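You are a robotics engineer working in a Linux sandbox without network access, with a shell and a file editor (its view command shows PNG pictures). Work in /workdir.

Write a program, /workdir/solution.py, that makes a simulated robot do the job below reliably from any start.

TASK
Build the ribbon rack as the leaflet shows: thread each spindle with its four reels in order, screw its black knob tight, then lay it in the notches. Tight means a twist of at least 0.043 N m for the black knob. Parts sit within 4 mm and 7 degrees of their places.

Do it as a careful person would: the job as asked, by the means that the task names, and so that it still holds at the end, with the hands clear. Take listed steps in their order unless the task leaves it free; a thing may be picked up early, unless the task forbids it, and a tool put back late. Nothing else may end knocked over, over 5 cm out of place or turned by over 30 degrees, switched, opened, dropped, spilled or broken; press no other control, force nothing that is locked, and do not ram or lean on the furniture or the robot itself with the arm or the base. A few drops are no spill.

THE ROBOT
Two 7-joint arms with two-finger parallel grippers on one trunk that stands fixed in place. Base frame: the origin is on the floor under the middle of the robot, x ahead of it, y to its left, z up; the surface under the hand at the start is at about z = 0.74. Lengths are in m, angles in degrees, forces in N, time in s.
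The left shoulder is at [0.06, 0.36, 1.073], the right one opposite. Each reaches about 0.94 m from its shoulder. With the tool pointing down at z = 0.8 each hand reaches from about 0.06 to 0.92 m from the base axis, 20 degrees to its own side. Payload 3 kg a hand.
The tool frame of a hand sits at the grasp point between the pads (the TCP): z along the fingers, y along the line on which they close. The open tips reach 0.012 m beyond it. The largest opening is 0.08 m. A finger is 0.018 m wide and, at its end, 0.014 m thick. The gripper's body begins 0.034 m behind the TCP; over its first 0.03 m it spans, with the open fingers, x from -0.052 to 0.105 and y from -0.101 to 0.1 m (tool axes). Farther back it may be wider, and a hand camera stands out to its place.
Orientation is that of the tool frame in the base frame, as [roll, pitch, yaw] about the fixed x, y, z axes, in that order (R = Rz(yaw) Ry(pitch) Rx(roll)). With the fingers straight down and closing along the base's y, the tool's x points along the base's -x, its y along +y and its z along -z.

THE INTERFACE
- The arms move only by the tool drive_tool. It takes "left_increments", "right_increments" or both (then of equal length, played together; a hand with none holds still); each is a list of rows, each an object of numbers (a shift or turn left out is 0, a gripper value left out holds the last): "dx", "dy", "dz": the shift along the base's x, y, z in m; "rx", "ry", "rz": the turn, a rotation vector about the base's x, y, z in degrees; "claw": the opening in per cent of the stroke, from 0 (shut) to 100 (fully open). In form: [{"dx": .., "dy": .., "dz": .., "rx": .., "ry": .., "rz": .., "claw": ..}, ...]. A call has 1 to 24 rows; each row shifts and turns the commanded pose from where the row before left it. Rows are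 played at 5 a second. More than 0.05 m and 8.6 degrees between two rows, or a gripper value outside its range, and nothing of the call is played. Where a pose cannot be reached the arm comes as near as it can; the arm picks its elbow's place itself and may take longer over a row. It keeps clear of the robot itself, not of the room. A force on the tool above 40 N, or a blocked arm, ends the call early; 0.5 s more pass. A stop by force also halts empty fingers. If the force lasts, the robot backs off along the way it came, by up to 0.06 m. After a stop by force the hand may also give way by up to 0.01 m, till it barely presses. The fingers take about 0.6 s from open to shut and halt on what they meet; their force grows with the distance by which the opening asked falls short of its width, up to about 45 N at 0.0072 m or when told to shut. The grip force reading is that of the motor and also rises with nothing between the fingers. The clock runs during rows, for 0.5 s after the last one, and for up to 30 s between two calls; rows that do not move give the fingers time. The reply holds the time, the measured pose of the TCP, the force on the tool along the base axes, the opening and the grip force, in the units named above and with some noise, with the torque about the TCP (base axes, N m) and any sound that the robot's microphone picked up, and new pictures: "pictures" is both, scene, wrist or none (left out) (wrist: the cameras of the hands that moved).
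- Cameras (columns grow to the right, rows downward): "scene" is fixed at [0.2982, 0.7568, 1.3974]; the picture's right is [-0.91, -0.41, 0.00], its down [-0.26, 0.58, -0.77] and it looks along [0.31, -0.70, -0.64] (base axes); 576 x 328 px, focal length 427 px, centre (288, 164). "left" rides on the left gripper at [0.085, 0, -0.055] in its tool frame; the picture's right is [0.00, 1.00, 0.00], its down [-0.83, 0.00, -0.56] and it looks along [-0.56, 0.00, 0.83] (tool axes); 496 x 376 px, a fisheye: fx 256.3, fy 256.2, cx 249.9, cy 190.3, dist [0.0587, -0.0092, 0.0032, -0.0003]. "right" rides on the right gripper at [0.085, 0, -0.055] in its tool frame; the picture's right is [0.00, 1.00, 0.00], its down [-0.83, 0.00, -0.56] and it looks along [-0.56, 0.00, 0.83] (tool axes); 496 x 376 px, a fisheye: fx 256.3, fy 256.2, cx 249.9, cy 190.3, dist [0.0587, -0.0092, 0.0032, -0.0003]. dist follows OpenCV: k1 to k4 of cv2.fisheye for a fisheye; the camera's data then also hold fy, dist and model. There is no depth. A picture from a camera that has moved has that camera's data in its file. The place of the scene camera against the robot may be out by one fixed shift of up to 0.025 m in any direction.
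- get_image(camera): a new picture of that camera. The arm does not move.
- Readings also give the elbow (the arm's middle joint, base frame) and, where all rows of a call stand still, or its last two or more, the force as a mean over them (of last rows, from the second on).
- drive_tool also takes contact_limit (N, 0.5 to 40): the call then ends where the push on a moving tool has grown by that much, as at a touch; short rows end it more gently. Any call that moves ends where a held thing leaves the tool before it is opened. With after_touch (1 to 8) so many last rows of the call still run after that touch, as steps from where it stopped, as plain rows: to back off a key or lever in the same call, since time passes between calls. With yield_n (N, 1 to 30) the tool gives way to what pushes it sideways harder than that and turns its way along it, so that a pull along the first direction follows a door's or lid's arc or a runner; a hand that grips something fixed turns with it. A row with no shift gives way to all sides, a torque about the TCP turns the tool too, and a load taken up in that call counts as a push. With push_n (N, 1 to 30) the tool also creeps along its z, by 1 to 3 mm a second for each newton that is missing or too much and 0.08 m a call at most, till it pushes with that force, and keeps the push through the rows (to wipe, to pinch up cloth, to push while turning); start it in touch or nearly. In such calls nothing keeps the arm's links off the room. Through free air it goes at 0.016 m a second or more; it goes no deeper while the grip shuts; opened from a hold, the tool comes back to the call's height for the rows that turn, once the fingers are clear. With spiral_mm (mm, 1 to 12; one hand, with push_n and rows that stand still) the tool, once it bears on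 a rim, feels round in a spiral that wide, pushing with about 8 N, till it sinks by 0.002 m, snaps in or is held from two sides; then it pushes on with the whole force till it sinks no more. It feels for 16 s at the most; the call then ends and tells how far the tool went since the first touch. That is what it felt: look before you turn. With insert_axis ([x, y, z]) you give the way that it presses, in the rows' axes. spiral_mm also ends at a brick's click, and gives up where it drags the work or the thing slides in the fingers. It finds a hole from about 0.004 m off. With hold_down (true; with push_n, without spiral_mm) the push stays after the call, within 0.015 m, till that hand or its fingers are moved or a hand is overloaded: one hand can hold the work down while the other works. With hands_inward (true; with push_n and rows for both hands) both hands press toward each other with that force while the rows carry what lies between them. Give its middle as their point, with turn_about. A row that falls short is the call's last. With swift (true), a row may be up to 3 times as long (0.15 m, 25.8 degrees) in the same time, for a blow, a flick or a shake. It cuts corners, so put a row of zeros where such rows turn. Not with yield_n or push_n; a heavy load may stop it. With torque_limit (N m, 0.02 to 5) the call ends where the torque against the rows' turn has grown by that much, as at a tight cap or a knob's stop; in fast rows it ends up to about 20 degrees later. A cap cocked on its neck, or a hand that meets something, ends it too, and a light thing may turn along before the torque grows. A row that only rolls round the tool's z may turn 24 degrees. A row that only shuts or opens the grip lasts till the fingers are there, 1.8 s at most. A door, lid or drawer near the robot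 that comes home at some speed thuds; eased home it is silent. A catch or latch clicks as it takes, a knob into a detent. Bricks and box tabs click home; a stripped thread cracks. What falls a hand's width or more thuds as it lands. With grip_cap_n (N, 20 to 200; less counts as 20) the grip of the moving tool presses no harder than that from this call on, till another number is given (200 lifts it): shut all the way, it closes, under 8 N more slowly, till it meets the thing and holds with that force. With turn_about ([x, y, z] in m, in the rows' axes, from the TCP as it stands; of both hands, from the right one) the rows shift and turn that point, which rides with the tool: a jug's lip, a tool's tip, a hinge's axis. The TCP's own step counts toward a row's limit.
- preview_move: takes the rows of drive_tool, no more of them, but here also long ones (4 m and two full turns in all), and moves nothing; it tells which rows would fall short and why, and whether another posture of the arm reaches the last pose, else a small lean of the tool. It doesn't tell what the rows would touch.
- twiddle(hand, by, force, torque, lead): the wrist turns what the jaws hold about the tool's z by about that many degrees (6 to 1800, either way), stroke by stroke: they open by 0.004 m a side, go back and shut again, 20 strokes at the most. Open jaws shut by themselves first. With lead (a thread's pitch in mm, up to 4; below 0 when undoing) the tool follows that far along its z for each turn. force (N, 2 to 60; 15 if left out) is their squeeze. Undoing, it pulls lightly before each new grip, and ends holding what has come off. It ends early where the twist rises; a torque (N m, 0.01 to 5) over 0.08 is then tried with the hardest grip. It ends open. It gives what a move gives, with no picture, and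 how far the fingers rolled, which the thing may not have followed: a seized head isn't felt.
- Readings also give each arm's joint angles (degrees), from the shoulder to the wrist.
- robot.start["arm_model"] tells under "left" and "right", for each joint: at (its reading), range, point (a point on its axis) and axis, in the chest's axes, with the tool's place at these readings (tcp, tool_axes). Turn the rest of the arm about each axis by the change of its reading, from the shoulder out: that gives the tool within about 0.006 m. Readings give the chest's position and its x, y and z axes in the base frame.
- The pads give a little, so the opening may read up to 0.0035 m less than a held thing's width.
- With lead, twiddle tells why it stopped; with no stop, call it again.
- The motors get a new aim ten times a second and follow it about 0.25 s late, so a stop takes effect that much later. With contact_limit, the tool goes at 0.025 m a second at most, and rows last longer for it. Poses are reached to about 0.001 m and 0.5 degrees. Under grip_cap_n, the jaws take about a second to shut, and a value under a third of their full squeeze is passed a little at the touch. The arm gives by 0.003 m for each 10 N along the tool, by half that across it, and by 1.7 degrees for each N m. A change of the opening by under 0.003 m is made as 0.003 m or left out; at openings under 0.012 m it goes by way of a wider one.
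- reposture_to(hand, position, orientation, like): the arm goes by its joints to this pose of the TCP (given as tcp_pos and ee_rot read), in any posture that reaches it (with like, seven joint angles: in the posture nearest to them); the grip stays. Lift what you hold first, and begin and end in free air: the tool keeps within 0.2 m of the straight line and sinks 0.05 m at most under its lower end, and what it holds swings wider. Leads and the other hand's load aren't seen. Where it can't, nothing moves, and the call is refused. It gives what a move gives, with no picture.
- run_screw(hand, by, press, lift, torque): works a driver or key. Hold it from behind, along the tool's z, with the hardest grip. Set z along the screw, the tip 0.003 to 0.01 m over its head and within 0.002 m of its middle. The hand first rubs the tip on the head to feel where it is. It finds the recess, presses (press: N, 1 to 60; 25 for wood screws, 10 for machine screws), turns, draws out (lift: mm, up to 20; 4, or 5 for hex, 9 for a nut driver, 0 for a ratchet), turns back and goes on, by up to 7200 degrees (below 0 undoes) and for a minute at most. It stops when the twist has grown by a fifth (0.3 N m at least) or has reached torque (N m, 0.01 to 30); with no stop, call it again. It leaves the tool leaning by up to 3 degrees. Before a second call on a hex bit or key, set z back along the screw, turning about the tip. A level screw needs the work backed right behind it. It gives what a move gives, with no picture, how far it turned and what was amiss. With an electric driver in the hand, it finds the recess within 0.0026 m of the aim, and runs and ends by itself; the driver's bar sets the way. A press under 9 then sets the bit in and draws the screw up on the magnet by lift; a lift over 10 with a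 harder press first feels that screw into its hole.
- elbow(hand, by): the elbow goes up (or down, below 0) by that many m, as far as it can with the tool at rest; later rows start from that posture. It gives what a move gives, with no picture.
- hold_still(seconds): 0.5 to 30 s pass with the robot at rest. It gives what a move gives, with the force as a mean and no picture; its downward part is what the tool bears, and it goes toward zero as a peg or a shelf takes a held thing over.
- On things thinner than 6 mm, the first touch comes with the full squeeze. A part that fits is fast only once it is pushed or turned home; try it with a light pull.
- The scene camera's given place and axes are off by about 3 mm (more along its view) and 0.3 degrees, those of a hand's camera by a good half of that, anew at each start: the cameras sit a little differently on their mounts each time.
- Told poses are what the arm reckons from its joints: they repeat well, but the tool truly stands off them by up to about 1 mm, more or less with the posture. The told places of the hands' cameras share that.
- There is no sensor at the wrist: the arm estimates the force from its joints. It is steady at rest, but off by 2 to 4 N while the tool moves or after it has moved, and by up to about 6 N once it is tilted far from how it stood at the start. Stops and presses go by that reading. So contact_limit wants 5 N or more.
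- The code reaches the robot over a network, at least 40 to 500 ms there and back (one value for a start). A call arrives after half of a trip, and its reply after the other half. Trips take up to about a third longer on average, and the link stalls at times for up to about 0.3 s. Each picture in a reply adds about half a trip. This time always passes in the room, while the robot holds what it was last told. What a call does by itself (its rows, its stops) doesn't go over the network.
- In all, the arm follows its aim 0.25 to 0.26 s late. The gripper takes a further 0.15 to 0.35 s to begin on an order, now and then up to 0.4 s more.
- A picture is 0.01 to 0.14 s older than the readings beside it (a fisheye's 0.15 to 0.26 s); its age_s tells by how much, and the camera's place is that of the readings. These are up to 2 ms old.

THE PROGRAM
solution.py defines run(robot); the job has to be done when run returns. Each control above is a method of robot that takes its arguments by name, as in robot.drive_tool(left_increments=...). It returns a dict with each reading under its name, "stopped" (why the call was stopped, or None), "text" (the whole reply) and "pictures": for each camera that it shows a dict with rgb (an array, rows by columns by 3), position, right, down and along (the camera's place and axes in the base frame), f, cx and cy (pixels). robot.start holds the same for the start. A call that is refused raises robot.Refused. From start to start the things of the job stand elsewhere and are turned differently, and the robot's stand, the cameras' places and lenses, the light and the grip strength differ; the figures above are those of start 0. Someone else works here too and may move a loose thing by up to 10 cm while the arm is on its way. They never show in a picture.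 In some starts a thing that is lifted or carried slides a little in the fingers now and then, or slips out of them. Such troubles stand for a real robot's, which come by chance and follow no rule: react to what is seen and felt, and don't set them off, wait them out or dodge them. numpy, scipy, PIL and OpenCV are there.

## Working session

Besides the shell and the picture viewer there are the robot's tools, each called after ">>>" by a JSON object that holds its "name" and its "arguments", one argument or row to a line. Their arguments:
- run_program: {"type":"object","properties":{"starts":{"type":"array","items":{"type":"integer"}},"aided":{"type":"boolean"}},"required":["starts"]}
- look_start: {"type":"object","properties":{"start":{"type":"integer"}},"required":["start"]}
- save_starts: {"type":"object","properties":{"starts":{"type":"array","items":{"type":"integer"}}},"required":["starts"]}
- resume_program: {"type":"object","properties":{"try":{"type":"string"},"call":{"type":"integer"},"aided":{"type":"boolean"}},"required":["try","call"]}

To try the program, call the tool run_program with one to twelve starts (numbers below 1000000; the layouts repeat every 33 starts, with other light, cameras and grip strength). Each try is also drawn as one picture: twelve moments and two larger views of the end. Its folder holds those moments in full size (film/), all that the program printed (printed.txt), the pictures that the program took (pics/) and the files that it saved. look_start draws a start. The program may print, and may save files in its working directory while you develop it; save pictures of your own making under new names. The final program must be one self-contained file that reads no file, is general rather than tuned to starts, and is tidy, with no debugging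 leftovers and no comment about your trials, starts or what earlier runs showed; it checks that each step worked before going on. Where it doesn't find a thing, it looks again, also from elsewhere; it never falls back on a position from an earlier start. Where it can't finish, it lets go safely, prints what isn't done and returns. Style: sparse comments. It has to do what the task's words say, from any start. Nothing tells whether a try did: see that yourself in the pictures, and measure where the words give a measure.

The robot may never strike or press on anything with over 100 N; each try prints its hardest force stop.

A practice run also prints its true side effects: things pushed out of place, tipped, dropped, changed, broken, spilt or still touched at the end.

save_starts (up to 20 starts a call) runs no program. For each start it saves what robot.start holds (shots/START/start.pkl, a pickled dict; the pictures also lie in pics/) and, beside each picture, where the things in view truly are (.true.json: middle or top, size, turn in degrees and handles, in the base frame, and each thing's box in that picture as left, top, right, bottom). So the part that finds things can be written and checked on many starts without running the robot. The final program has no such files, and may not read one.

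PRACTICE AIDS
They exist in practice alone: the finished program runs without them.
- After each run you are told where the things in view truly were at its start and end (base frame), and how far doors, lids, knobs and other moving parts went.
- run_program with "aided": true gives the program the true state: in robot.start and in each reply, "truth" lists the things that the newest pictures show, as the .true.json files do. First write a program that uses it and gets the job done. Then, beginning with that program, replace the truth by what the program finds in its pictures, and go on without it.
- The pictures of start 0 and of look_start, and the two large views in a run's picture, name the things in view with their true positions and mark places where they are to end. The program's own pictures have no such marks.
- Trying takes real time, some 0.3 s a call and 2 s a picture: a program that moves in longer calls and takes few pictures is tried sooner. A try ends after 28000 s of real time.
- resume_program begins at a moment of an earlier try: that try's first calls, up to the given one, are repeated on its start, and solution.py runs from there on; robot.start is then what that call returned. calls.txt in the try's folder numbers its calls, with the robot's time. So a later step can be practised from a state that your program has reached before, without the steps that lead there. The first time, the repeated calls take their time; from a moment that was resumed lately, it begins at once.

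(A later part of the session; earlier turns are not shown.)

```bash
cd /workdir && cat src/g_job.py
```

```text
# ---------------------------------------------------------------- the job

# hand poses for looking over the table, for the left arm: x, y, z, yaw, forward lean
SURVEY = ((.55, .42, 1.02, 0, 0), (.72, .40, 1., 0, 0), (.70, .12, 1., 0, 0), (.66, -.06, .96, -80, 0),
          (.62, .04, .97, -170, 22), (.56, -.04, .96, 50, 0), (.55, .14, 1.02, 0, 0))
ON_TABLE = (.006, .006, 0, 0, 0, 0)
FOUND = .5


class Unfinished(Exception):
    pass


class Handling:
    """Finding, lifting and putting down."""

    def __init__(self, robot):
        self.robot, readings = robot, dict(robot.start)
        self.arms = [Arm(robot, readings, name) for name in ('left', 'right')]
        self.things = []

    def all(self, *kinds):
        return [t for t in self.things if t.kind in kinds]

    def obstacles(self, *but):
        held = [arm.load for arm in self.arms]
        return np.vstack([np.empty((0, 3))] + [t.cloud for t in self.things if not (t in but or t in held or t.lost)])

    def around(self, thing):
        return [t.body for t in self.things if t is not thing and t.kind != 'leaflet' and not t.lost and apart(t.T, thing.T) < .3]

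    # ---- moving

    def travel(self, arm, goal, width=None, alone=True):
        """Up, across as low as is safe, and down."""
        for other in self.arms:
            if alone and other is not arm:
                self.park(other)
        start, points = arm.tool, self.obstacles()
        for z in np.arange(max(start[2, 3], goal[2, 3]), 1.15, .012):
            first, last = raised(start, z - start[2, 3]), raised(goal, z - goal[2, 3])
            way = np.array([first] + arm.between(first, last, .02))
            if room(arm, way, arm.width, points).min() > .018:
                break
        arm.move(*[T for T, before in ((first, start), (last, first)) if apart(T, before) > .003 or T is last], width=width)
        if apart(last, goal) > .001:
            arm.move(goal)

    def park(self, arm):
        if arm.miss(arm.home) > .02:
            self.travel(arm, arm.home, alone=False)
            arm.lift_elbow()

    # ---- seeing

    def see(self, thing, views, slack=None, T=None):
        """Corrects a resting thing's pose from pictures; tells whether it was there."""
        turning = not thing.upright or thing.kind in ('base', 'block', 'cheek')
        slack = slack or (*ON_TABLE[:5], 4 * turning)
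        T, quality, _ = fit(thing.body[0], thing.T if T is None else T, views, slack, others=self.around(thing))
        if quality > FOUND:
            thing.T = T
        return quality > FOUND

    def survey(self):
        views = []
        for arm in self.arms:
            for x, y, z, yaw, lean in SURVEY:
                self.travel(arm, pose((x, y * arm.side, z), attitude(yaw * arm.side, (lean, 0))), .08)
                views.append(arm.look())
        return views

    def search(self, thing, views, votes, rests):
        """Looks for a lost thing where the votes suggest it; tells whether it was found."""
        best = FOUND, None
        twins = [t for t in self.all(thing.kind) if t is not thing and not t.lost]
        for rest in rests:
            plain = abs(rest[2, 2]) > .99 and thing.kind not in ('base', 'block', 'cheek')
            for score, T in votes.peaks(thing.body[0], rest, np.arange(0, 1 if plain else 360, 6)):
                thing.T = T
                T, quality, _ = fit(*thing.body, views, (*ON_TABLE[:5], 0 if plain else 4), others=self.around(thing))
                if quality > best[0] and all(apart(T, t.T) > .02 for t in twins):
                    best = quality, T
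        thing.lost = best[1] is None
        if not thing.lost:
            thing.T = best[1]
        return not thing.lost

    def take_stock(self):
        views = []
        for kind in ('base', 'block', 'spindle', 'spindle', *REELS, 'knob', 'knob'):
            self.things.append(Thing(kind, pose(UP * TABLE)))
            self.things[-1].lost = True
        block, stands = self.all('block')[0], [pose((x, 0, .0078)) for x in (-.027, .027)]
        block.extras = [p for T in stands for p in moved(SHAPES['cheek'], T)]
        for _ in range(2):
            views += self.survey()
            votes = Votes(views)
            if all([self.search(t, views, votes, [pose(UP * TABLE)]) for t in self.things if t.lost]):
                break
        else:
            raise Unfinished('not found: ' + ', '.join(t.name for t in self.things if t.lost))
        calibrate(views, [(*t.body, self.around(t)) for t in self.all(*REELS)])
        for thing in self.things:
            self.see(thing, views)
        block.extras = []
        self.things += [Thing('cheek', block.T @ T) for T in stands] + [Thing('leaflet', votes.leaflet())]

    # ---- lifting and putting down

    def plan(self, thing, goal, without=()):
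        """The cheapest (cost, arm, grip) that takes a thing from where it is to a goal pose."""
        best, points = (np.inf, None, None), self.obstacles(thing, *without)
        for grip in thing.grips:
            for arm in self.arms:
                options = thing.turns @ grip
                cost, k = cheapest(arm, thing.T @ options, thing.opening, points, best[0])
                if k is not None and goal is not None:
                    cost += cheapest(arm, goal @ options, thing.opening, points, best[0] - cost)[0]
                cost += .3 * (arm.miss(arm.home) < .02) + 20 * norm(grip[:2, 3])
                if cost < best[0]:
                    best = cost, arm, options[k]
        return best

    def pick(self, arm, thing, grip):
        before = thing.T
        rise = max(thing.cloud[:, 2].max() + .032 - (thing.T @ grip)[2, 3], .035)
        self.travel(arm, raised(thing.T @ grip, rise), thing.opening)
        if not self.see(thing, [arm.look()]) or apart(thing.T, before) > .008:
            raise Trouble(f'the {thing.name} is not where it was')
        tool = thing.T @ grip
        if arm.feel(tool, 10) > .004:
            raise Trouble(f'the fingers met something beside the {thing.name}')
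        arm.move(tool, within=.0006)
        arm.grip(0)
        if abs(arm.width - thing.girth) > .003 or not self.see(thing, [arm.look()]):
            arm.grip(thing.opening)
            raise Trouble(f'the {thing.name} is not between the fingers')
        arm.load, arm.grasp = thing, inv(arm.tool) @ thing.T

    def check_grasp(self, arm, view):
        """Measures how the load now sits in the fingers."""
        thing, best = arm.load, (FOUND, None)
        for drop in (0, .005, .01, .016):
            T, quality, _ = fit(thing.core, raised(thing.T, -drop), [view], (.003, .0005, .004, .3, 2, .5), view.tool,
                                [(thing.extras, raised(thing.T, -drop))])
            if quality > best[0] + .03:
                best = quality, T
            if best[0] > .8:
                break
        if best[1] is None:
            raise Trouble(f'the {thing.name} has moved in the fingers')
        if apart(best[1], thing.T) > .0012:
            arm.grasp = inv(view.tool) @ best[1]
            thing.T = best[1]

    def bring(self, arm, target, seat, above):
        """Carries the load to a shift above its seat on a target and measures both; gives the tool pose that seats it."""
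        thing = arm.load
        frame = target.T if target else pose()
        _, k = cheapest(arm, frame @ seat @ thing.turns @ inv(arm.grasp), thing.opening, self.obstacles(target))
        if k is None:
            raise Trouble(f'no way to put the {thing.name} in place')
        seat = seat @ thing.turns[k]
        self.travel(arm, pose(above) @ frame @ seat @ inv(arm.grasp))
        view = arm.look()
        self.check_grasp(arm, view)
        if target and (not self.see(target, [view]) or apart(target.T, frame) > .008):
            raise Trouble(f'the {target.name} is not where it was')
        return (target.T if target else frame) @ seat @ inv(arm.grasp)

    def lower(self, arm, tool, start, beyond=0.):
        """Lowers the load from a height until it rests, or to the tool pose if it is not to touch."""
        arm.move(raised(tool, start), within=.0004, step=.02)
        arm.feel(raised(tool, -beyond))
        if arm.tool[2, 3] - tool[2, 3] > .003:
            arm.move(raised(tool, start))
            raise Trouble(f'the {arm.load.name} caught on its way down')

    def let_go(self, arm, rise, opening=None):
        """Opens and draws back; gives a view of what was left."""
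        thing, arm.load = arm.load, None
        arm.grip(opening or thing.opening)
        back = arm.tool @ pose(-UP * .02)
        arm.move(back, raised(back, rise - .02), step=.02)
        return arm.look()

    def spots(self, thing, shared, away=None):
        """Free places on the table, the best first; shared: both hands reach them."""
        grid = np.stack(np.meshgrid(np.arange(.52, .84, .01), np.arange(-.5, .55, .01), 0), -1).reshape(-1, 3)
        grid = np.vstack([grid, thing.T[:3, 3] * FLAT]) if thing.upright else grid
        reach = np.array([norm((grid - arm.shoulder) * FLAT, axis=1) for arm in self.arms])
        reach = reach.max(0) if shared else reach.min(0)
        cost = np.where(reach < .775, (np.maximum(.62 - grid[:, 0], 0) / .06) ** 2 + np.maximum(reach - .75, 0) * 20, np.inf)
        for other in self.things:
            if other is not thing and not other.lost:
                cloud = other.cloud
                gap = cKDTree(cloud * FLAT).query(grid)[0]
                wanted = .15 if other is away else .1 if cloud[:, 2].max() > TABLE + .05 else .07 if other.loose else .04
                cost += np.where(gap > .035, (np.maximum(wanted - gap, 0) / .025) ** 2, np.inf)
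        cost += norm(grid - thing.T[:3, 3] * FLAT, axis=1)
        cost[-1] -= 1.5 * thing.upright
        found = []
        for k in np.argsort(cost):
            if np.isfinite(cost[k]) and len(found) < 6 and all(norm(grid[k] - T[:3, 3] * FLAT) > .04 for T in found):
                found.append(pose(grid[k] + UP * TABLE))
        return found

    def set_down(self, arm, spot):
        thing = arm.load
        self.lower(arm, self.bring(arm, None, spot, UP * .03), .008, .002)
        view = self.let_go(arm, max(thing.cloud[:, 2].max() + .035 - arm.tool[2, 3], .04))
        if not self.see(thing, [view], T=spot):
            raise Trouble(f'the {thing.name} does not stand')

    def shift(self, thing, shared, away=None):
        """Stands a thing on a free place, unless it is on one."""
        for spot in self.spots(thing, shared, away):
            if thing.upright and apart(spot, thing.T) < .004:
                return
            _, arm, grip = self.plan(thing, spot)
            if arm:
                self.pick(arm, thing, grip)
                return self.set_down(arm, spot)
        raise Trouble(f'no free place for the {thing.name}')

    def fetch(self, thing, goal):
        """Lifts a thing with the hand that can take it to a goal, after clearing the way or passing it across."""
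        for arm in self.arms:
            if arm.load is thing:
                return arm
        for _ in range(4):
            cost, arm, grip = self.plan(thing, goal)
            if arm:
                self.pick(arm, thing, grip)
                return arm
            near = sorted((t for t in self.things if t.loose and not t.extras and t is not thing and t.kind != 'cheek'),
                          key=lambda t: min(apart(t.T, thing.T), apart(t.T, goal)) - .08 * (t.kind == 'spindle'))[:4]
            blocker = next((t for aim in (goal, None) for t in near
                            if self.plan(thing, aim, [t])[1] and not self.plan(thing, aim)[1]), None)
            if blocker:
                self.shift(blocker, False, thing)
            else:
                self.shift(thing, True)
        raise Trouble(f'no way to lift the {thing.name}')
```

```bash
cd /workdir && cat ex8.py && echo ------- && cat ex9.py && echo ------- && cat t9.py && echo ---- && cat hooks.py && echo ---- && cat dev.py && cat sheet.py && cat ex11.py
```

```text
def run(robot):
    k=Link(robot); L=Arm(k,'left'); Rt=Arm(k,'right')
    park=lambda A:(A.go([*A.p[:2],max(A.p[2],.97)]),A.go([.42,.58*A.side,1.0],attitude(0)))
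    park(Rt)
    S=np.array([.566,.35,0]); W=np.array([.53,-.11,0])
    L.go(S+UP*.93,attitude(0),width=.03); L.go(S+UP*.85,exact=True); L.grip(0); L.look(); L.go(S+UP*.95); L.go(W+UP*.95,attitude(-30)); L.look(); L.go(W+UP*.86); L.go(W+UP*.8495,step=.004); L.show('set'); L.grip(.03); L.go(W+UP*.95); L.look(); print(k.tell('spindle',W))
    park(L)
    for i,c in enumerate(([.762,-.127,0],[.743,-.049,0],[.499,.046,0],[.648,.059,0])):
        c=np.array(c); R=attitude(0)
        Rt.go(c+UP*.94,R,width=.07); Rt.go(c+UP*.82,R); Rt.look(); Rt.go(c+UP*.76,R,exact=True); Rt.grip(0,grip_cap_n=200); Rt.look()
        Rt.go(c+UP*.94); Rt.go(W+UP*.94,R,exact=True); Rt.look(); W=np.array(k.near('spindle',W)['centre'])*[1,1,0]
        assert W[0]>.48
        Rt.go(W+UP*.90,R,exact=True); Rt.go(W+UP*max(.845,.792+.024*i),R,contact_limit=6); Rt.grip(.065); print(k.extra()); Rt.go(W+UP*.94); Rt.look(); print(k.tell(['red','orange','yellow','green'][i],W),k.tell('spindle',W))
    park(Rt)
    c=np.array([.497,.381,0]); R=attitude(-30)
    L.go(c+UP*.94,R,width=.05); L.go(c+UP*.82,R); L.look(); L.go(c+UP*.765,R,exact=True); L.grip(0); L.look(); L.go(c+UP*.95)
    az=bearing(W-L.shoulder); R=attitude(az+100)
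    L.go(W+UP*.95,R,exact=True); L.look(); W=np.array(k.near('spindle',W)['centre'])*[1,1,0]; L.go(W+UP*.903,R,exact=True); L.look()
    z=.8985
    for i in range(8):
        L.go(W+UP*z,R,exact=True); L.grip(0)
        N=15 if i<6 else 22
        L.drive([row([0,0,-N*.0003/2-.0005])]*2+[row()]*2)
        e=W+UP*z-L.p; e[2]=0; w=rotvec(R@L.R.T); w[2]=0
        L.drive([row(e,w)]+[row()]); f=L.read('force')
        L.drive([row([0,0,-.0008/20],[0,0,-15])]*20+[row()]*2); f2=L.read('mean force'); z=L.p[2]+.0005; q=L.p
        L.drive([row(-e+[0,0,N*.0003+.001],-w),{'claw':52},row(),row(),row()]); L.look()
        print(i,f,f2,q,k.tell('knob',W),k.tell('spindle',W),k.extra())
        L.drive([row(w=[0,0,20])]*15)
    L.go(W+UP*.96); park(L)
-------
def run(robot):
    k=Link(robot); L=Arm(k,'left'); Rt=Arm(k,'right')
    park=lambda A:(A.go([*A.p[:2],max(A.p[2],.97)]),A.go([.42,.58*A.side,1.0],attitude(0)))
    W=np.array([.527,-.11,0]); phi=60; d=heading(phi)
    R=attitude(phi)
    Rt.go(W+UP*.96,R,width=.05); Rt.look(); Rt.go(W+UP*.897,R,exact=True); Rt.grip(0); Rt.go(W+UP*1.04); Rt.look()
    M=np.array([.55,0,.96]); a=(UP-d)/2**.5; z=-(UP+d)/2**.5
    Rt.go(M+a*.08,attitude(phi,45*d[:2]),exact=True); Rt.show('give'); Rt.look(); print(k.tell('spindle',M),k.tell('knob',M))
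    RL=attitude(phi,-45*d[:2])
    L.go(M-z*.09+[0,.1,.05],RL,width=.075); L.go(M-z*.07,RL); L.show('pre'); L.look(); L.go(M-z*.006,RL,exact=True,step=.02); L.show('at'); L.look(); Rt.look(); k.call('get_image',camera='scene')
    L.grip(0); L.show('grip'); Rt.show(); Rt.grip(.05); Rt.go(M+a*.14); L.look(); Rt.look(); print(k.tell('spindle',M),k.tell('knob',M),k.tell('orange',M),k.tell('yellow',M))
    park(Rt)
    u=heading(8); v=heading(98); B=np.array([.616,.216,0])-v*.034; R=attitude(188)
    L.go(B+UP*.93,R); L.show('over'); L.look(); L.go(B+UP*.85,R,exact=True); L.look(); print(k.tell('spindle',B),k.tell('knob',B),k.tell('orange',B),k.tell('yellow',B))
    s=np.array(k.near('spindle',B)['centre'])+u*.013; e=(B-s)*[1,1,0]; print(e)
    L.go(B+e+UP*.85,R,exact=True); L.look(); L.go(B+e+UP*.795,R,contact_limit=6); L.show('down'); L.look(); print(k.tell('spindle',B))
    L.grip(.056); L.go(B+e+UP*.9); L.look();print(k.tell('spindle',B),k.tell('knob',B),k.tell('orange',B),k.tell('yellow',B))
    park(L)
-------
from dev import *
from truthlib import things, start
def cheek_seat(s): return pose((s*SLOT,0,BASE_TOP-TAB))
def lay_seat(i): return pose((-MIDDLE,(2*i-1)*NOTCH,AXLE),rot(Y*90))
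class R: pass
class Sim(Handling):
    def pick(self,arm,thing,grip):
        T=thing.T@grip; y,l=yaw_and_lean(T[:3,:3]); self.cur=(arm,thing,grip)
        gap=room(arm,T[None],thing.opening,self.obstacles(thing))[0]
        self.log.append(f'{thing.kind[:4]}{arm.name[0].upper()}'+(f'/{norm(l):.0f}°' if norm(l)>1 else '')+(f'({gap*1e3:.0f})' if gap<.012 else ''))
    def set_down(self,arm,spot): self.cur[1].T=spot; self.log.append('>%.2f,%.2f'%tuple(spot[:2,3]))
rng=np.random.default_rng(int(sys.argv[1]))
for s in range(int(sys.argv[2]),33,2):
    r=R(); r.start=start(s); J=Sim(r); J.log=[]; t0=time.time()
    TT=[t for t in things(s) if kind(t) in SHAPES and kind(t) not in('leaflet','block')]
    J.things=[Thing(kind(t),tpose(t)) for t in TT]
    if len(J.things)!=15: print(s,'only',len(J.things))
    ck=J.all('cheek'); J.things.append(Thing('block',pose((ck[0].T[:3,3]+ck[1].T[:3,3])*FLAT/2+UP*TABLE,ck[0].T[:3,:3])))
    for _ in range(99):
        lf=Thing('leaflet',pose((.9+rng.uniform(-.01,.015),rng.uniform(-.07,.17),TABLE),rot(UP*rng.uniform(-13,13))))
        if cKDTree(lf.cloud*FLAT).query(J.obstacles()*FLAT)[0].min()>.01: break
    J.things.append(lf); base=J.all('base')[0]
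    def safe(f,*a):
        try: f(*a)
        except Trouble as e: J.log.append('!!'+str(e))
    for sg in (1,-1):
        goal=base.T@cheek_seat(sg); c=min(J.all('cheek'),key=lambda c:J.plan(c,goal)[0])
        safe(J.fetch,c,goal); J.things.remove(c); base.extras+=moved(c.core,cheek_seat(sg))
    for i in (0,1):
        J.log.append('|')
        sp=min(J.all('spindle'),key=lambda t:apart(t.T,J.spots(t,True)[0])); safe(J.shift,sp,True)
        for k,n in enumerate(ORDER[i]):
            for c in J.all(n):
                safe(J.fetch,c,raised(sp.T,max(COLLAR+k*REEL+.002,.085))); J.things.remove(c); sp.extras+=moved(c.core,pose(UP*(COLLAR+k*REEL)))
        goal=raised(sp.T,TIP)
        if J.all('knob'):
            c=min(J.all('knob'),key=lambda c:J.plan(c,goal)[0]); safe(J.fetch,c,goal); J.things.remove(c)
        J.things.remove(sp)
        J.log.append('lay '+','.join('%.1f'%cheapest(a,base.T@lay_seat(i)@ROUND@g,.054,J.obstacles(base))[0] for a in J.arms for g in SIDE_GRIPS))
        base.extras+=moved(sp.body[0],lay_seat(i))
    print(s,'%.0fs'%(time.time()-t0),' '.join(J.log),flush=True)
----


import pickle as _pk, time as _time, traceback as _tb
_LOG=[]; _TAG=['']
_look=Arm.look
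def _logged(self,*a):
    v=_look(self,*a); r=self.readings
    who=[f.name for f in _tb.extract_stack()[:-1] if f.name not in ('<module>','_run','run','<lambda>','<listcomp>')][-3:]
    _LOG.append(dict(tag='/'.join(who),hand=self.name,told=v.told,width=v.width,truth=r.get('truth'),time=r['time'],joints=self.read('joint angles'),
        pic={k:x for k,x in r['pictures'][self.name].items() if k!='rgb'},png=cv2.imencode('.png',r['pictures'][self.name]['rgb'])[1],mount=self.camera.mount,offset=self.camera.offset))
    v.number=len(_LOG)-1
    return v
Arm.look=_logged
_run=run
def run(robot):
    try: _run(robot)
    finally: _pk.dump(_LOG,open('log.pkl','wb'))
----
import glob, pickle, sys, time
exec(''.join(open(f).read() for f in sorted(glob.glob('/workdir/src/[a-z]_*.py'))))
from sheet import sheet
np.set_printoptions(precision=4,suppress=True,linewidth=160)
def kind(t):
    w=t['name'].split()
    return w[0] if w[-1]=='reel' else w[-1]
def tpose(t): return pose([*t['centre'][:2],t['foot_top_z'][0]],rot([0,0,t['yaw']]))
def load13(s):
    L=[l for l in pickle.load(open(f'/workdir/runs/013_start{s}/log.pkl','rb')) if 'pic' in l]
    for l in L: l['truth']=[t for t in l['truth'] if kind(t) in SHAPES and kind(t)!='leaflet']
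    cams={'left':Camera(),'right':Camera()}
    for l in L: l['view']=View(cams[l['hand']],l['pic'],pose(l['p'],l['R']),l['width'])
    return L,cams
def draw(view,bodies,scale=2,crop=None,reach=3,others=()):
    im=cv2.resize(np.uint8(view.rgb),None,fx=scale,fy=scale,interpolation=cv2.INTER_CUBIC)
    allp=[]
    for k,(pieces,T) in enumerate(bodies):
        P,N,I,O=view.outline(pieces,T,[b for j,b in enumerate(bodies) if j!=k]+list(others))
        if not len(P): continue
        px=view.project(apply(T,P)); sh,pl=view.edges(px,N,I,reach); allp.append(px)
        for p,n,s,q in zip(px,N,sh,pl):
            a=((p+.5)*scale-.5); b=((p+n*s+.5)*scale-.5)
            cv2.circle(im,tuple(int(x*16) for x in a),12,(0,255,0) if q>.2 else (255,0,255),-1,cv2.LINE_AA,4)
            if q>.2: cv2.line(im,tuple(int(x*16) for x in a),tuple(int(x*16) for x in b),(255,0,0),1,cv2.LINE_AA,4)
    if crop and allp:
        c=np.vstack(allp); c=(c.min(0)+c.max(0))/2*scale
        im=cv2.getRectSubPix(im,(crop,crop),(float(round(c[0]))+.5*(1-crop%2),float(round(c[1]))+.5*(1-crop%2)))
    return im
def cal13(s):
    L,cams=load13(s); M=pickle.load(open('/workdir/mounts13.pkl','rb'))
    for h in cams: cams[h].mount=M[s,h][0]; cams[h].offset=UP*M[s,h][1]
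    return L,cams
def loadrun(path,calibrated=True):
    L=pickle.load(open(f'/workdir/runs/{path}/log.pkl','rb'))
    cams={'left':Camera(),'right':Camera()}
    for l in L:
        l['pic']['rgb']=cv2.imdecode(l['png'],-1); l['view']=View(cams[l['hand']],l['pic'],l['told'],l['width'])
        l['all']=l['truth'] or []; l['truth']=[t for t in l['all'] if kind(t) in SHAPES and kind(t)!='leaflet']
        if calibrated: cams[l['hand']].mount=l['mount']; cams[l['hand']].offset=l['offset']
    return L,cams
import sys, numpy as np, cv2
from PIL import Image
def sheet(ims,out,cols=3,labels=None,scale=1):
    ims=[np.array(Image.open(i).convert('RGB')) if isinstance(i,str) else i.copy() for i in ims]
    if scale!=1: ims=[cv2.resize(i,None,fx=scale,fy=scale,interpolation=cv2.INTER_CUBIC if scale>1 else cv2.INTER_AREA) for i in ims]
    H=max(i.shape[0] for i in ims); W=max(i.shape[1] for i in ims); rows=-(-len(ims)//cols)
    S=np.zeros((rows*H,cols*W,3),np.uint8)
    for k,i in enumerate(ims):
        if i.ndim==2: i=np.dstack([i]*3)
        i=np.ascontiguousarray(i)
        if labels: cv2.putText(i,str(labels[k]),(3,14),0,.5,(255,255,0),1)
        S[k//cols*H:k//cols*H+i.shape[0],k%cols*W:k%cols*W+i.shape[1]]=i
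    Image.fromarray(S).save(out)
if __name__=='__main__':
    f=sys.argv[3:]; sheet(f,'/workdir/v/a.png',int(sys.argv[1]),[x.split('/')[-1][:-4] for x in f],float(sys.argv[2]))


SURVEY = ((.55, .42, 1.02, 0, 0), (.72, .40, 1., 0, 0), (.70, .12, 1., 0, 0), (.66, -.06, .95, -80, 0),
          (.62, .04, .96, -170, 22), (.56, -.04, .95, 50, 0), (.55, .14, 1.02, 0, 0))
def run(robot):
    readings=dict(robot.start); arms=[Arm(robot,readings,n) for n in ('left','right')]
    for a in arms:
        T=a.tool; T[2,3]=max(T[2,3],1.); a.move(T,a.home,within=.01)
    for a in arms:
        s=a.side
        for x,y,z,yaw,lean in SURVEY:
            T=pose((x,y*s,z),attitude(yaw*s,(lean,0))); a.move(T); a.look()
            print(a.name,np.round(a.posture(a.tool),3),a.read('joint angles')[4:]+[0,0,45],a.read('joint angles')[2])
        a.move(a.home)
```

View /workdir/start0/pics/000_scene.png

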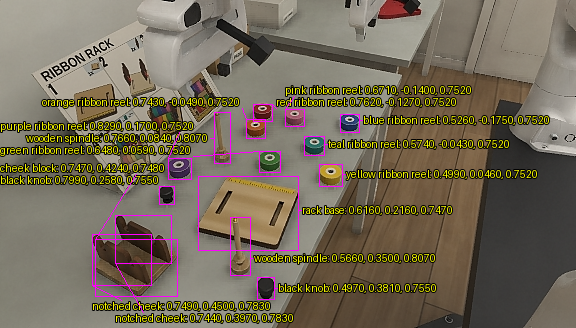

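```bash
cd /workdir && ls v | head -50; ls runs; ls runs/012_start0 runs/012_start0/film; tail -30 runs/012_start0/printed.txt; cat core0.py | head -120
```

```text
a.png
b.png
lay0.png
lay1.png
s0.png
scenes0.png
scenes1.png
scenes2.png
003_start0
004_start0
005_start0
006_start0
007_start0
008_start0
009_start0
010_start0
011_start0
012_start0
013_start1
013_start2
013_start4
013_start5
013_start6
013_start7
014_start0
014_start3
runs/012_start0:
calls.txt
film
film.png
pics
printed.txt
solution.py

runs/012_start0/film:
00_85s.png
01_106s.png
02_126s.png
03_142s.png
04_167s.png
05_198s.png
06_233s.png
07_273s.png
08_322s.png
09_361s.png
10_424s.png
11_482s.png
give right 429.9 [ 0.521  -0.0492  1.0167] [-179.9, 45.0, -120.2] F [-4.1, -0.6, -0.4] w 0.0287 J [40, -2, -3, 138, 84, 16, -101]
([0.554, 0.006, 0.953], -70.0, 45) ([0.526, -0.041, 1.007], 128.0, 45)
pre left 435.4 [0.575  0.0429 1.0096] [-179.8, -44.9, -120.0] F [0.6, -0.3, -0.2] w 0.0746 J [20, 18, -1, 107, 47, 72, 57]
at left 440.5 [0.5524 0.0038 0.9645] [179.5, -45.0, -119.6] F [1.6, -0.2, 1.0] w 0.0746 J [23, 21, 2, 110, 50, 65, 56]
grip left 443.3 [0.5519 0.0037 0.9645] [179.5, -45.0, -119.6] F [3.6, -0.1, 0.9] w 0.0488 J [23, 21, 2, 110, 50, 65, 56]
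 right 443.3 [ 0.5206 -0.0493  1.0166] [179.9, 44.9, -120.2] F [-5.6, -0.8, -0.8] w 0.0287 J [40, -2, -3, 138, 84, 16, -100]
([0.553, 0.007, 0.949], -70.0, 45) ([0.525, -0.04, 1.004], 129.0, 45) ([0.553, 0.006, 0.951], -117.0, 45) ([0.544, -0.009, 0.967], -23.0, 45)
over left 459.2 [0.6224 0.1819 0.9282] [-179.8, -0.1, 7.9] F [-0.7, 0.5, 1.2] w 0.0488 J [7, 18, 11, 118, -5, 45, -151]
([0.607, 0.181, 0.843], 97.0, 90) ([0.684, 0.19, 0.843], -83.0, 90) ([0.608, 0.181, 0.844], 95.0, 90) ([0.632, 0.184, 0.844], 97.0, 90)
[ 0.0008584  -0.00047836 -0.        ]
SHORT left [0.622 0.182 0.795] [0.6221 0.1815 0.8013] stopped in row 3 (left hand): the force on the tool changed by as much as was asked; the commanded pose now lies on the row's line, as far along as the tool got ["stopped in row 3 (left hand): the force on the tool changed by as much as was asked; the commanded pose now lies on the row's line, as far along as the tool got"]
down left 471.7 [0.6221 0.1815 0.8013] [179.9, -0.2, 8.0] F [-1.0, 1.3, 1.3] w 0.0488 J [10, 32, 8, 118, -8, 30, -149]
([0.609, 0.18, 0.796], 98.0, 90)
([0.609, 0.18, 0.796], 98.0, 90) ([0.685, 0.19, 0.796], -82.0, 90) ([0.61, 0.18, 0.795], 99.0, 90) ([0.634, 0.183, 0.795], 98.0, 90)
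import numpy as np, pickle
from scipy.spatial.transform import Rotation as Rot
DOWN=np.diag([-1.,1,-1]); UP=np.array([0,0,1.])
def rot(v): return Rot.from_rotvec(v,degrees=True).as_matrix()
def rotvec(R): return Rot.from_matrix(R).as_rotvec(degrees=True)
def heading(a): return np.array([np.cos(np.radians(a)),np.sin(np.radians(a)),0])
def bearing(v): return float(np.degrees(np.arctan2(v[1],v[0])))
def wrap(a): return (a+180)%360-180
def attitude(yaw,lean=(0,0)): return rot([lean[1],-lean[0],0])@rot([0,0,yaw])@DOWN
def split(R):
    z=R[:,2]; n=np.hypot(z[0],z[1]); lean=z[:2]*np.degrees(np.arctan2(n,-z[2]))/max(n,1e-9)
    return bearing((rot([lean[1],-lean[0],0]).T@R@DOWN)[:,0]),lean
def row(d=(0,0,0),w=(0,0,0),**k): return dict(zip(('dx','dy','dz','rx','ry','rz'),map(float,[*d,*w])),**k)
class Arm:
    def __init__(s,link,name):
        s.link=link; s.name=name; s.side=1 if name=='left' else -1; s.shoulder=np.array([.06,.36*s.side,1.073])
    def read(s,k): return s.link.last[s.name+'_'+k]
    @property
    def p(s): return np.array(s.read('tcp_pos'))
    @property
    def R(s): return Rot.from_euler('xyz',s.read('ee_rot'),degrees=True).as_matrix()
    def drive(s,rows,**kw):
        for i in range(0,len(rows),24):
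            r=s.link.call('drive_tool',**{s.name+'_increments':rows[i:i+24]},**kw)
            if r['stopped']: break
        return r
    def rows(s,p,R,step=.04,turn=8):
        p0,R0=s.p,s.R; y0,l0=split(R0); y1,l1=split(R)
        c=bearing(p0-s.shoulder)+s.side*s.read('joint angles')[6]; y0=c+wrap(y0-c)
        c=bearing(p-s.shoulder)-s.side*45; y1=c+wrap(y1-c)
        n=max(1,int(np.ceil(max(np.linalg.norm(p-p0)/step,(abs(y1-y0)+np.linalg.norm(l1-l0))/turn))))
        Rs=[attitude(y0+(y1-y0)*k/n,l0+(l1-l0)*k/n) for k in range(n+1)]
        return [row((p-p0)/n,rotvec(B@A.T)) for A,B in zip(Rs,Rs[1:])]
    def go(s,p=None,R=None,width=None,exact=False,step=.04,**kw):
        p=s.p if p is None else np.array(p,float); R=s.R if R is None else R
        rows=s.rows(p,R,step)
        if width is not None: rows[0]['claw']=width/.0008
        r=s.drive(rows+[row()],**kw)
        for _ in range(3 if exact else 0):
            if r['stopped'] or (np.linalg.norm(p-s.p)<.0003 and np.linalg.norm(rotvec(R@s.R.T))<.25): break
            r=s.drive(s.rows(p,R)+[row()])
        if r['stopped'] or np.linalg.norm(p-s.p)>.004: print('SHORT',s.name,p.round(3),s.p,r['stopped'],s.link.extra())
        return r
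    def grip(s,w,**kw): return s.drive([{'claw':w/.0008}],**kw)
    def look(s): return s.link.call('get_image',camera=s.name)['pictures'][s.name]
    def show(s,tag=''): print(tag,s.name,s.link.last['time'],s.p,s.read('ee_rot'),'F',s.read('force'),'w',s.read('gripper_width'),'J',[round(j) for j in s.read('joint angles')])
class Link:
    def __init__(s,robot): s.robot=robot; s.last=dict(robot.start)
    def call(s,name,**kw):
        r=getattr(s.robot,name)(**kw); s.last.update(r); return r
    def extra(s): return [x for x in s.last['text'].split('\n') if not x.startswith(('left_','right_','chest','time','left j','right j'))]
    def near(s,name,xy):
        T=[t for t in s.last['truth'] if name in t['name']]
        return min(T,key=lambda t:np.linalg.norm(np.array(t['centre'][:2])-xy[:2])) if T else None
    def tell(s,name,xy):
        t=s.near(name,np.array(xy)); return t and (t['centre'],t['yaw'],t['tilt'])
```

```bash
cd /workdir && ls runs/012_start0/pics | tail -20; python3 sheet.py 4 1 $(ls runs/012_start0/pics/*.png | tail -16); cat runs/011_start0/printed.txt | tail -30
```

```text
353_left.json
353_left.png
354_right.json
354_right.png
355_scene.json
355_scene.png
359_left.json
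359_left.png
360_right.json
360_right.png
365_left.json
365_left.png
370_left.json
370_left.png
376_left.json
376_left.png
378_left.json
378_left.png
381_left.json
381_left.png
set left 103.2 [ 0.5299 -0.1103  0.8502] [-179.9, -0.1, 150.4] F [-0.9, 1.4, 3.3] w 0.0099 J [30, 38, 17, 100, -15, 44, 24]
([0.528, -0.11, 0.807], 123.0, 0)
[]
([0.528, -0.11, 0.781], -57.0, 0) ([0.528, -0.11, 0.807], 123.0, 0)
[]
([0.528, -0.11, 0.805], 87.0, 0) ([0.528, -0.11, 0.807], 123.0, 0)
[]
([0.528, -0.11, 0.829], -176.0, 0) ([0.528, -0.11, 0.807], 123.0, 0)
[]
([0.528, -0.11, 0.853], 41.0, 0) ([0.528, -0.11, 0.807], 123.0, 0)
0 [-1.8, 2.4, 11.6] [-0.85, 0.74, 9.84] [ 0.5281 -0.1105  0.8979] ([0.528, -0.11, 0.888], 60.0, 0) ([0.528, -0.11, 0.807], 121.0, 0) ['taken']
1 [-0.8, 0.5, 8.6] [-0.51, 0.5, 6.94] [ 0.5282 -0.1104  0.8967] ([0.528, -0.108, 0.887], 120.0, 0) ([0.528, -0.108, 0.807], 121.0, 0) ['taken']
2 [-2.1, 1.2, 11.3] [-0.01, 0.91, 9.47] [ 0.5289 -0.1098  0.8962] ([0.528, -0.11, 0.887], -180.0, 0) ([0.528, -0.11, 0.807], 117.0, 0) ['taken']
3 [-0.1, 1.2, 10.8] [0.06, 0.33, 9.67] [ 0.5281 -0.1106  0.8954] ([0.528, -0.11, 0.886], -120.0, 0) ([0.528, -0.11, 0.807], 115.0, 0) ['taken']
4 [-1.8, 0.9, 9.2] [-0.82, 0.64, 9.9] [ 0.5287 -0.1103  0.8955] ([0.527, -0.11, 0.885], -60.0, 0) ([0.527, -0.11, 0.807], 114.0, 0) ['taken']
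5 [-1.7, 1.0, 10.9] [-0.6, 1.5, 9.43] [ 0.5285 -0.1101  0.8949] ([0.527, -0.11, 0.884], 0.0, 0) ([0.527, -0.11, 0.807], 112.0, 0) ['taken']
6 [-2.7, 1.1, 13.0] [-1.12, -0.13, 12.22] [ 0.5284 -0.1105  0.8945] ([0.528, -0.11, 0.884], 60.0, 0) ([0.528, -0.11, 0.807], -140.0, 0) ['taken']
7 [-0.8, 2.0, 12.1] [-1.82, 0.18, 13.44] [ 0.528  -0.1107  0.8945] ([0.527, -0.11, 0.884], 121.0, 0) ([0.527, -0.11, 0.807], -80.0, 0) ['taken']
```

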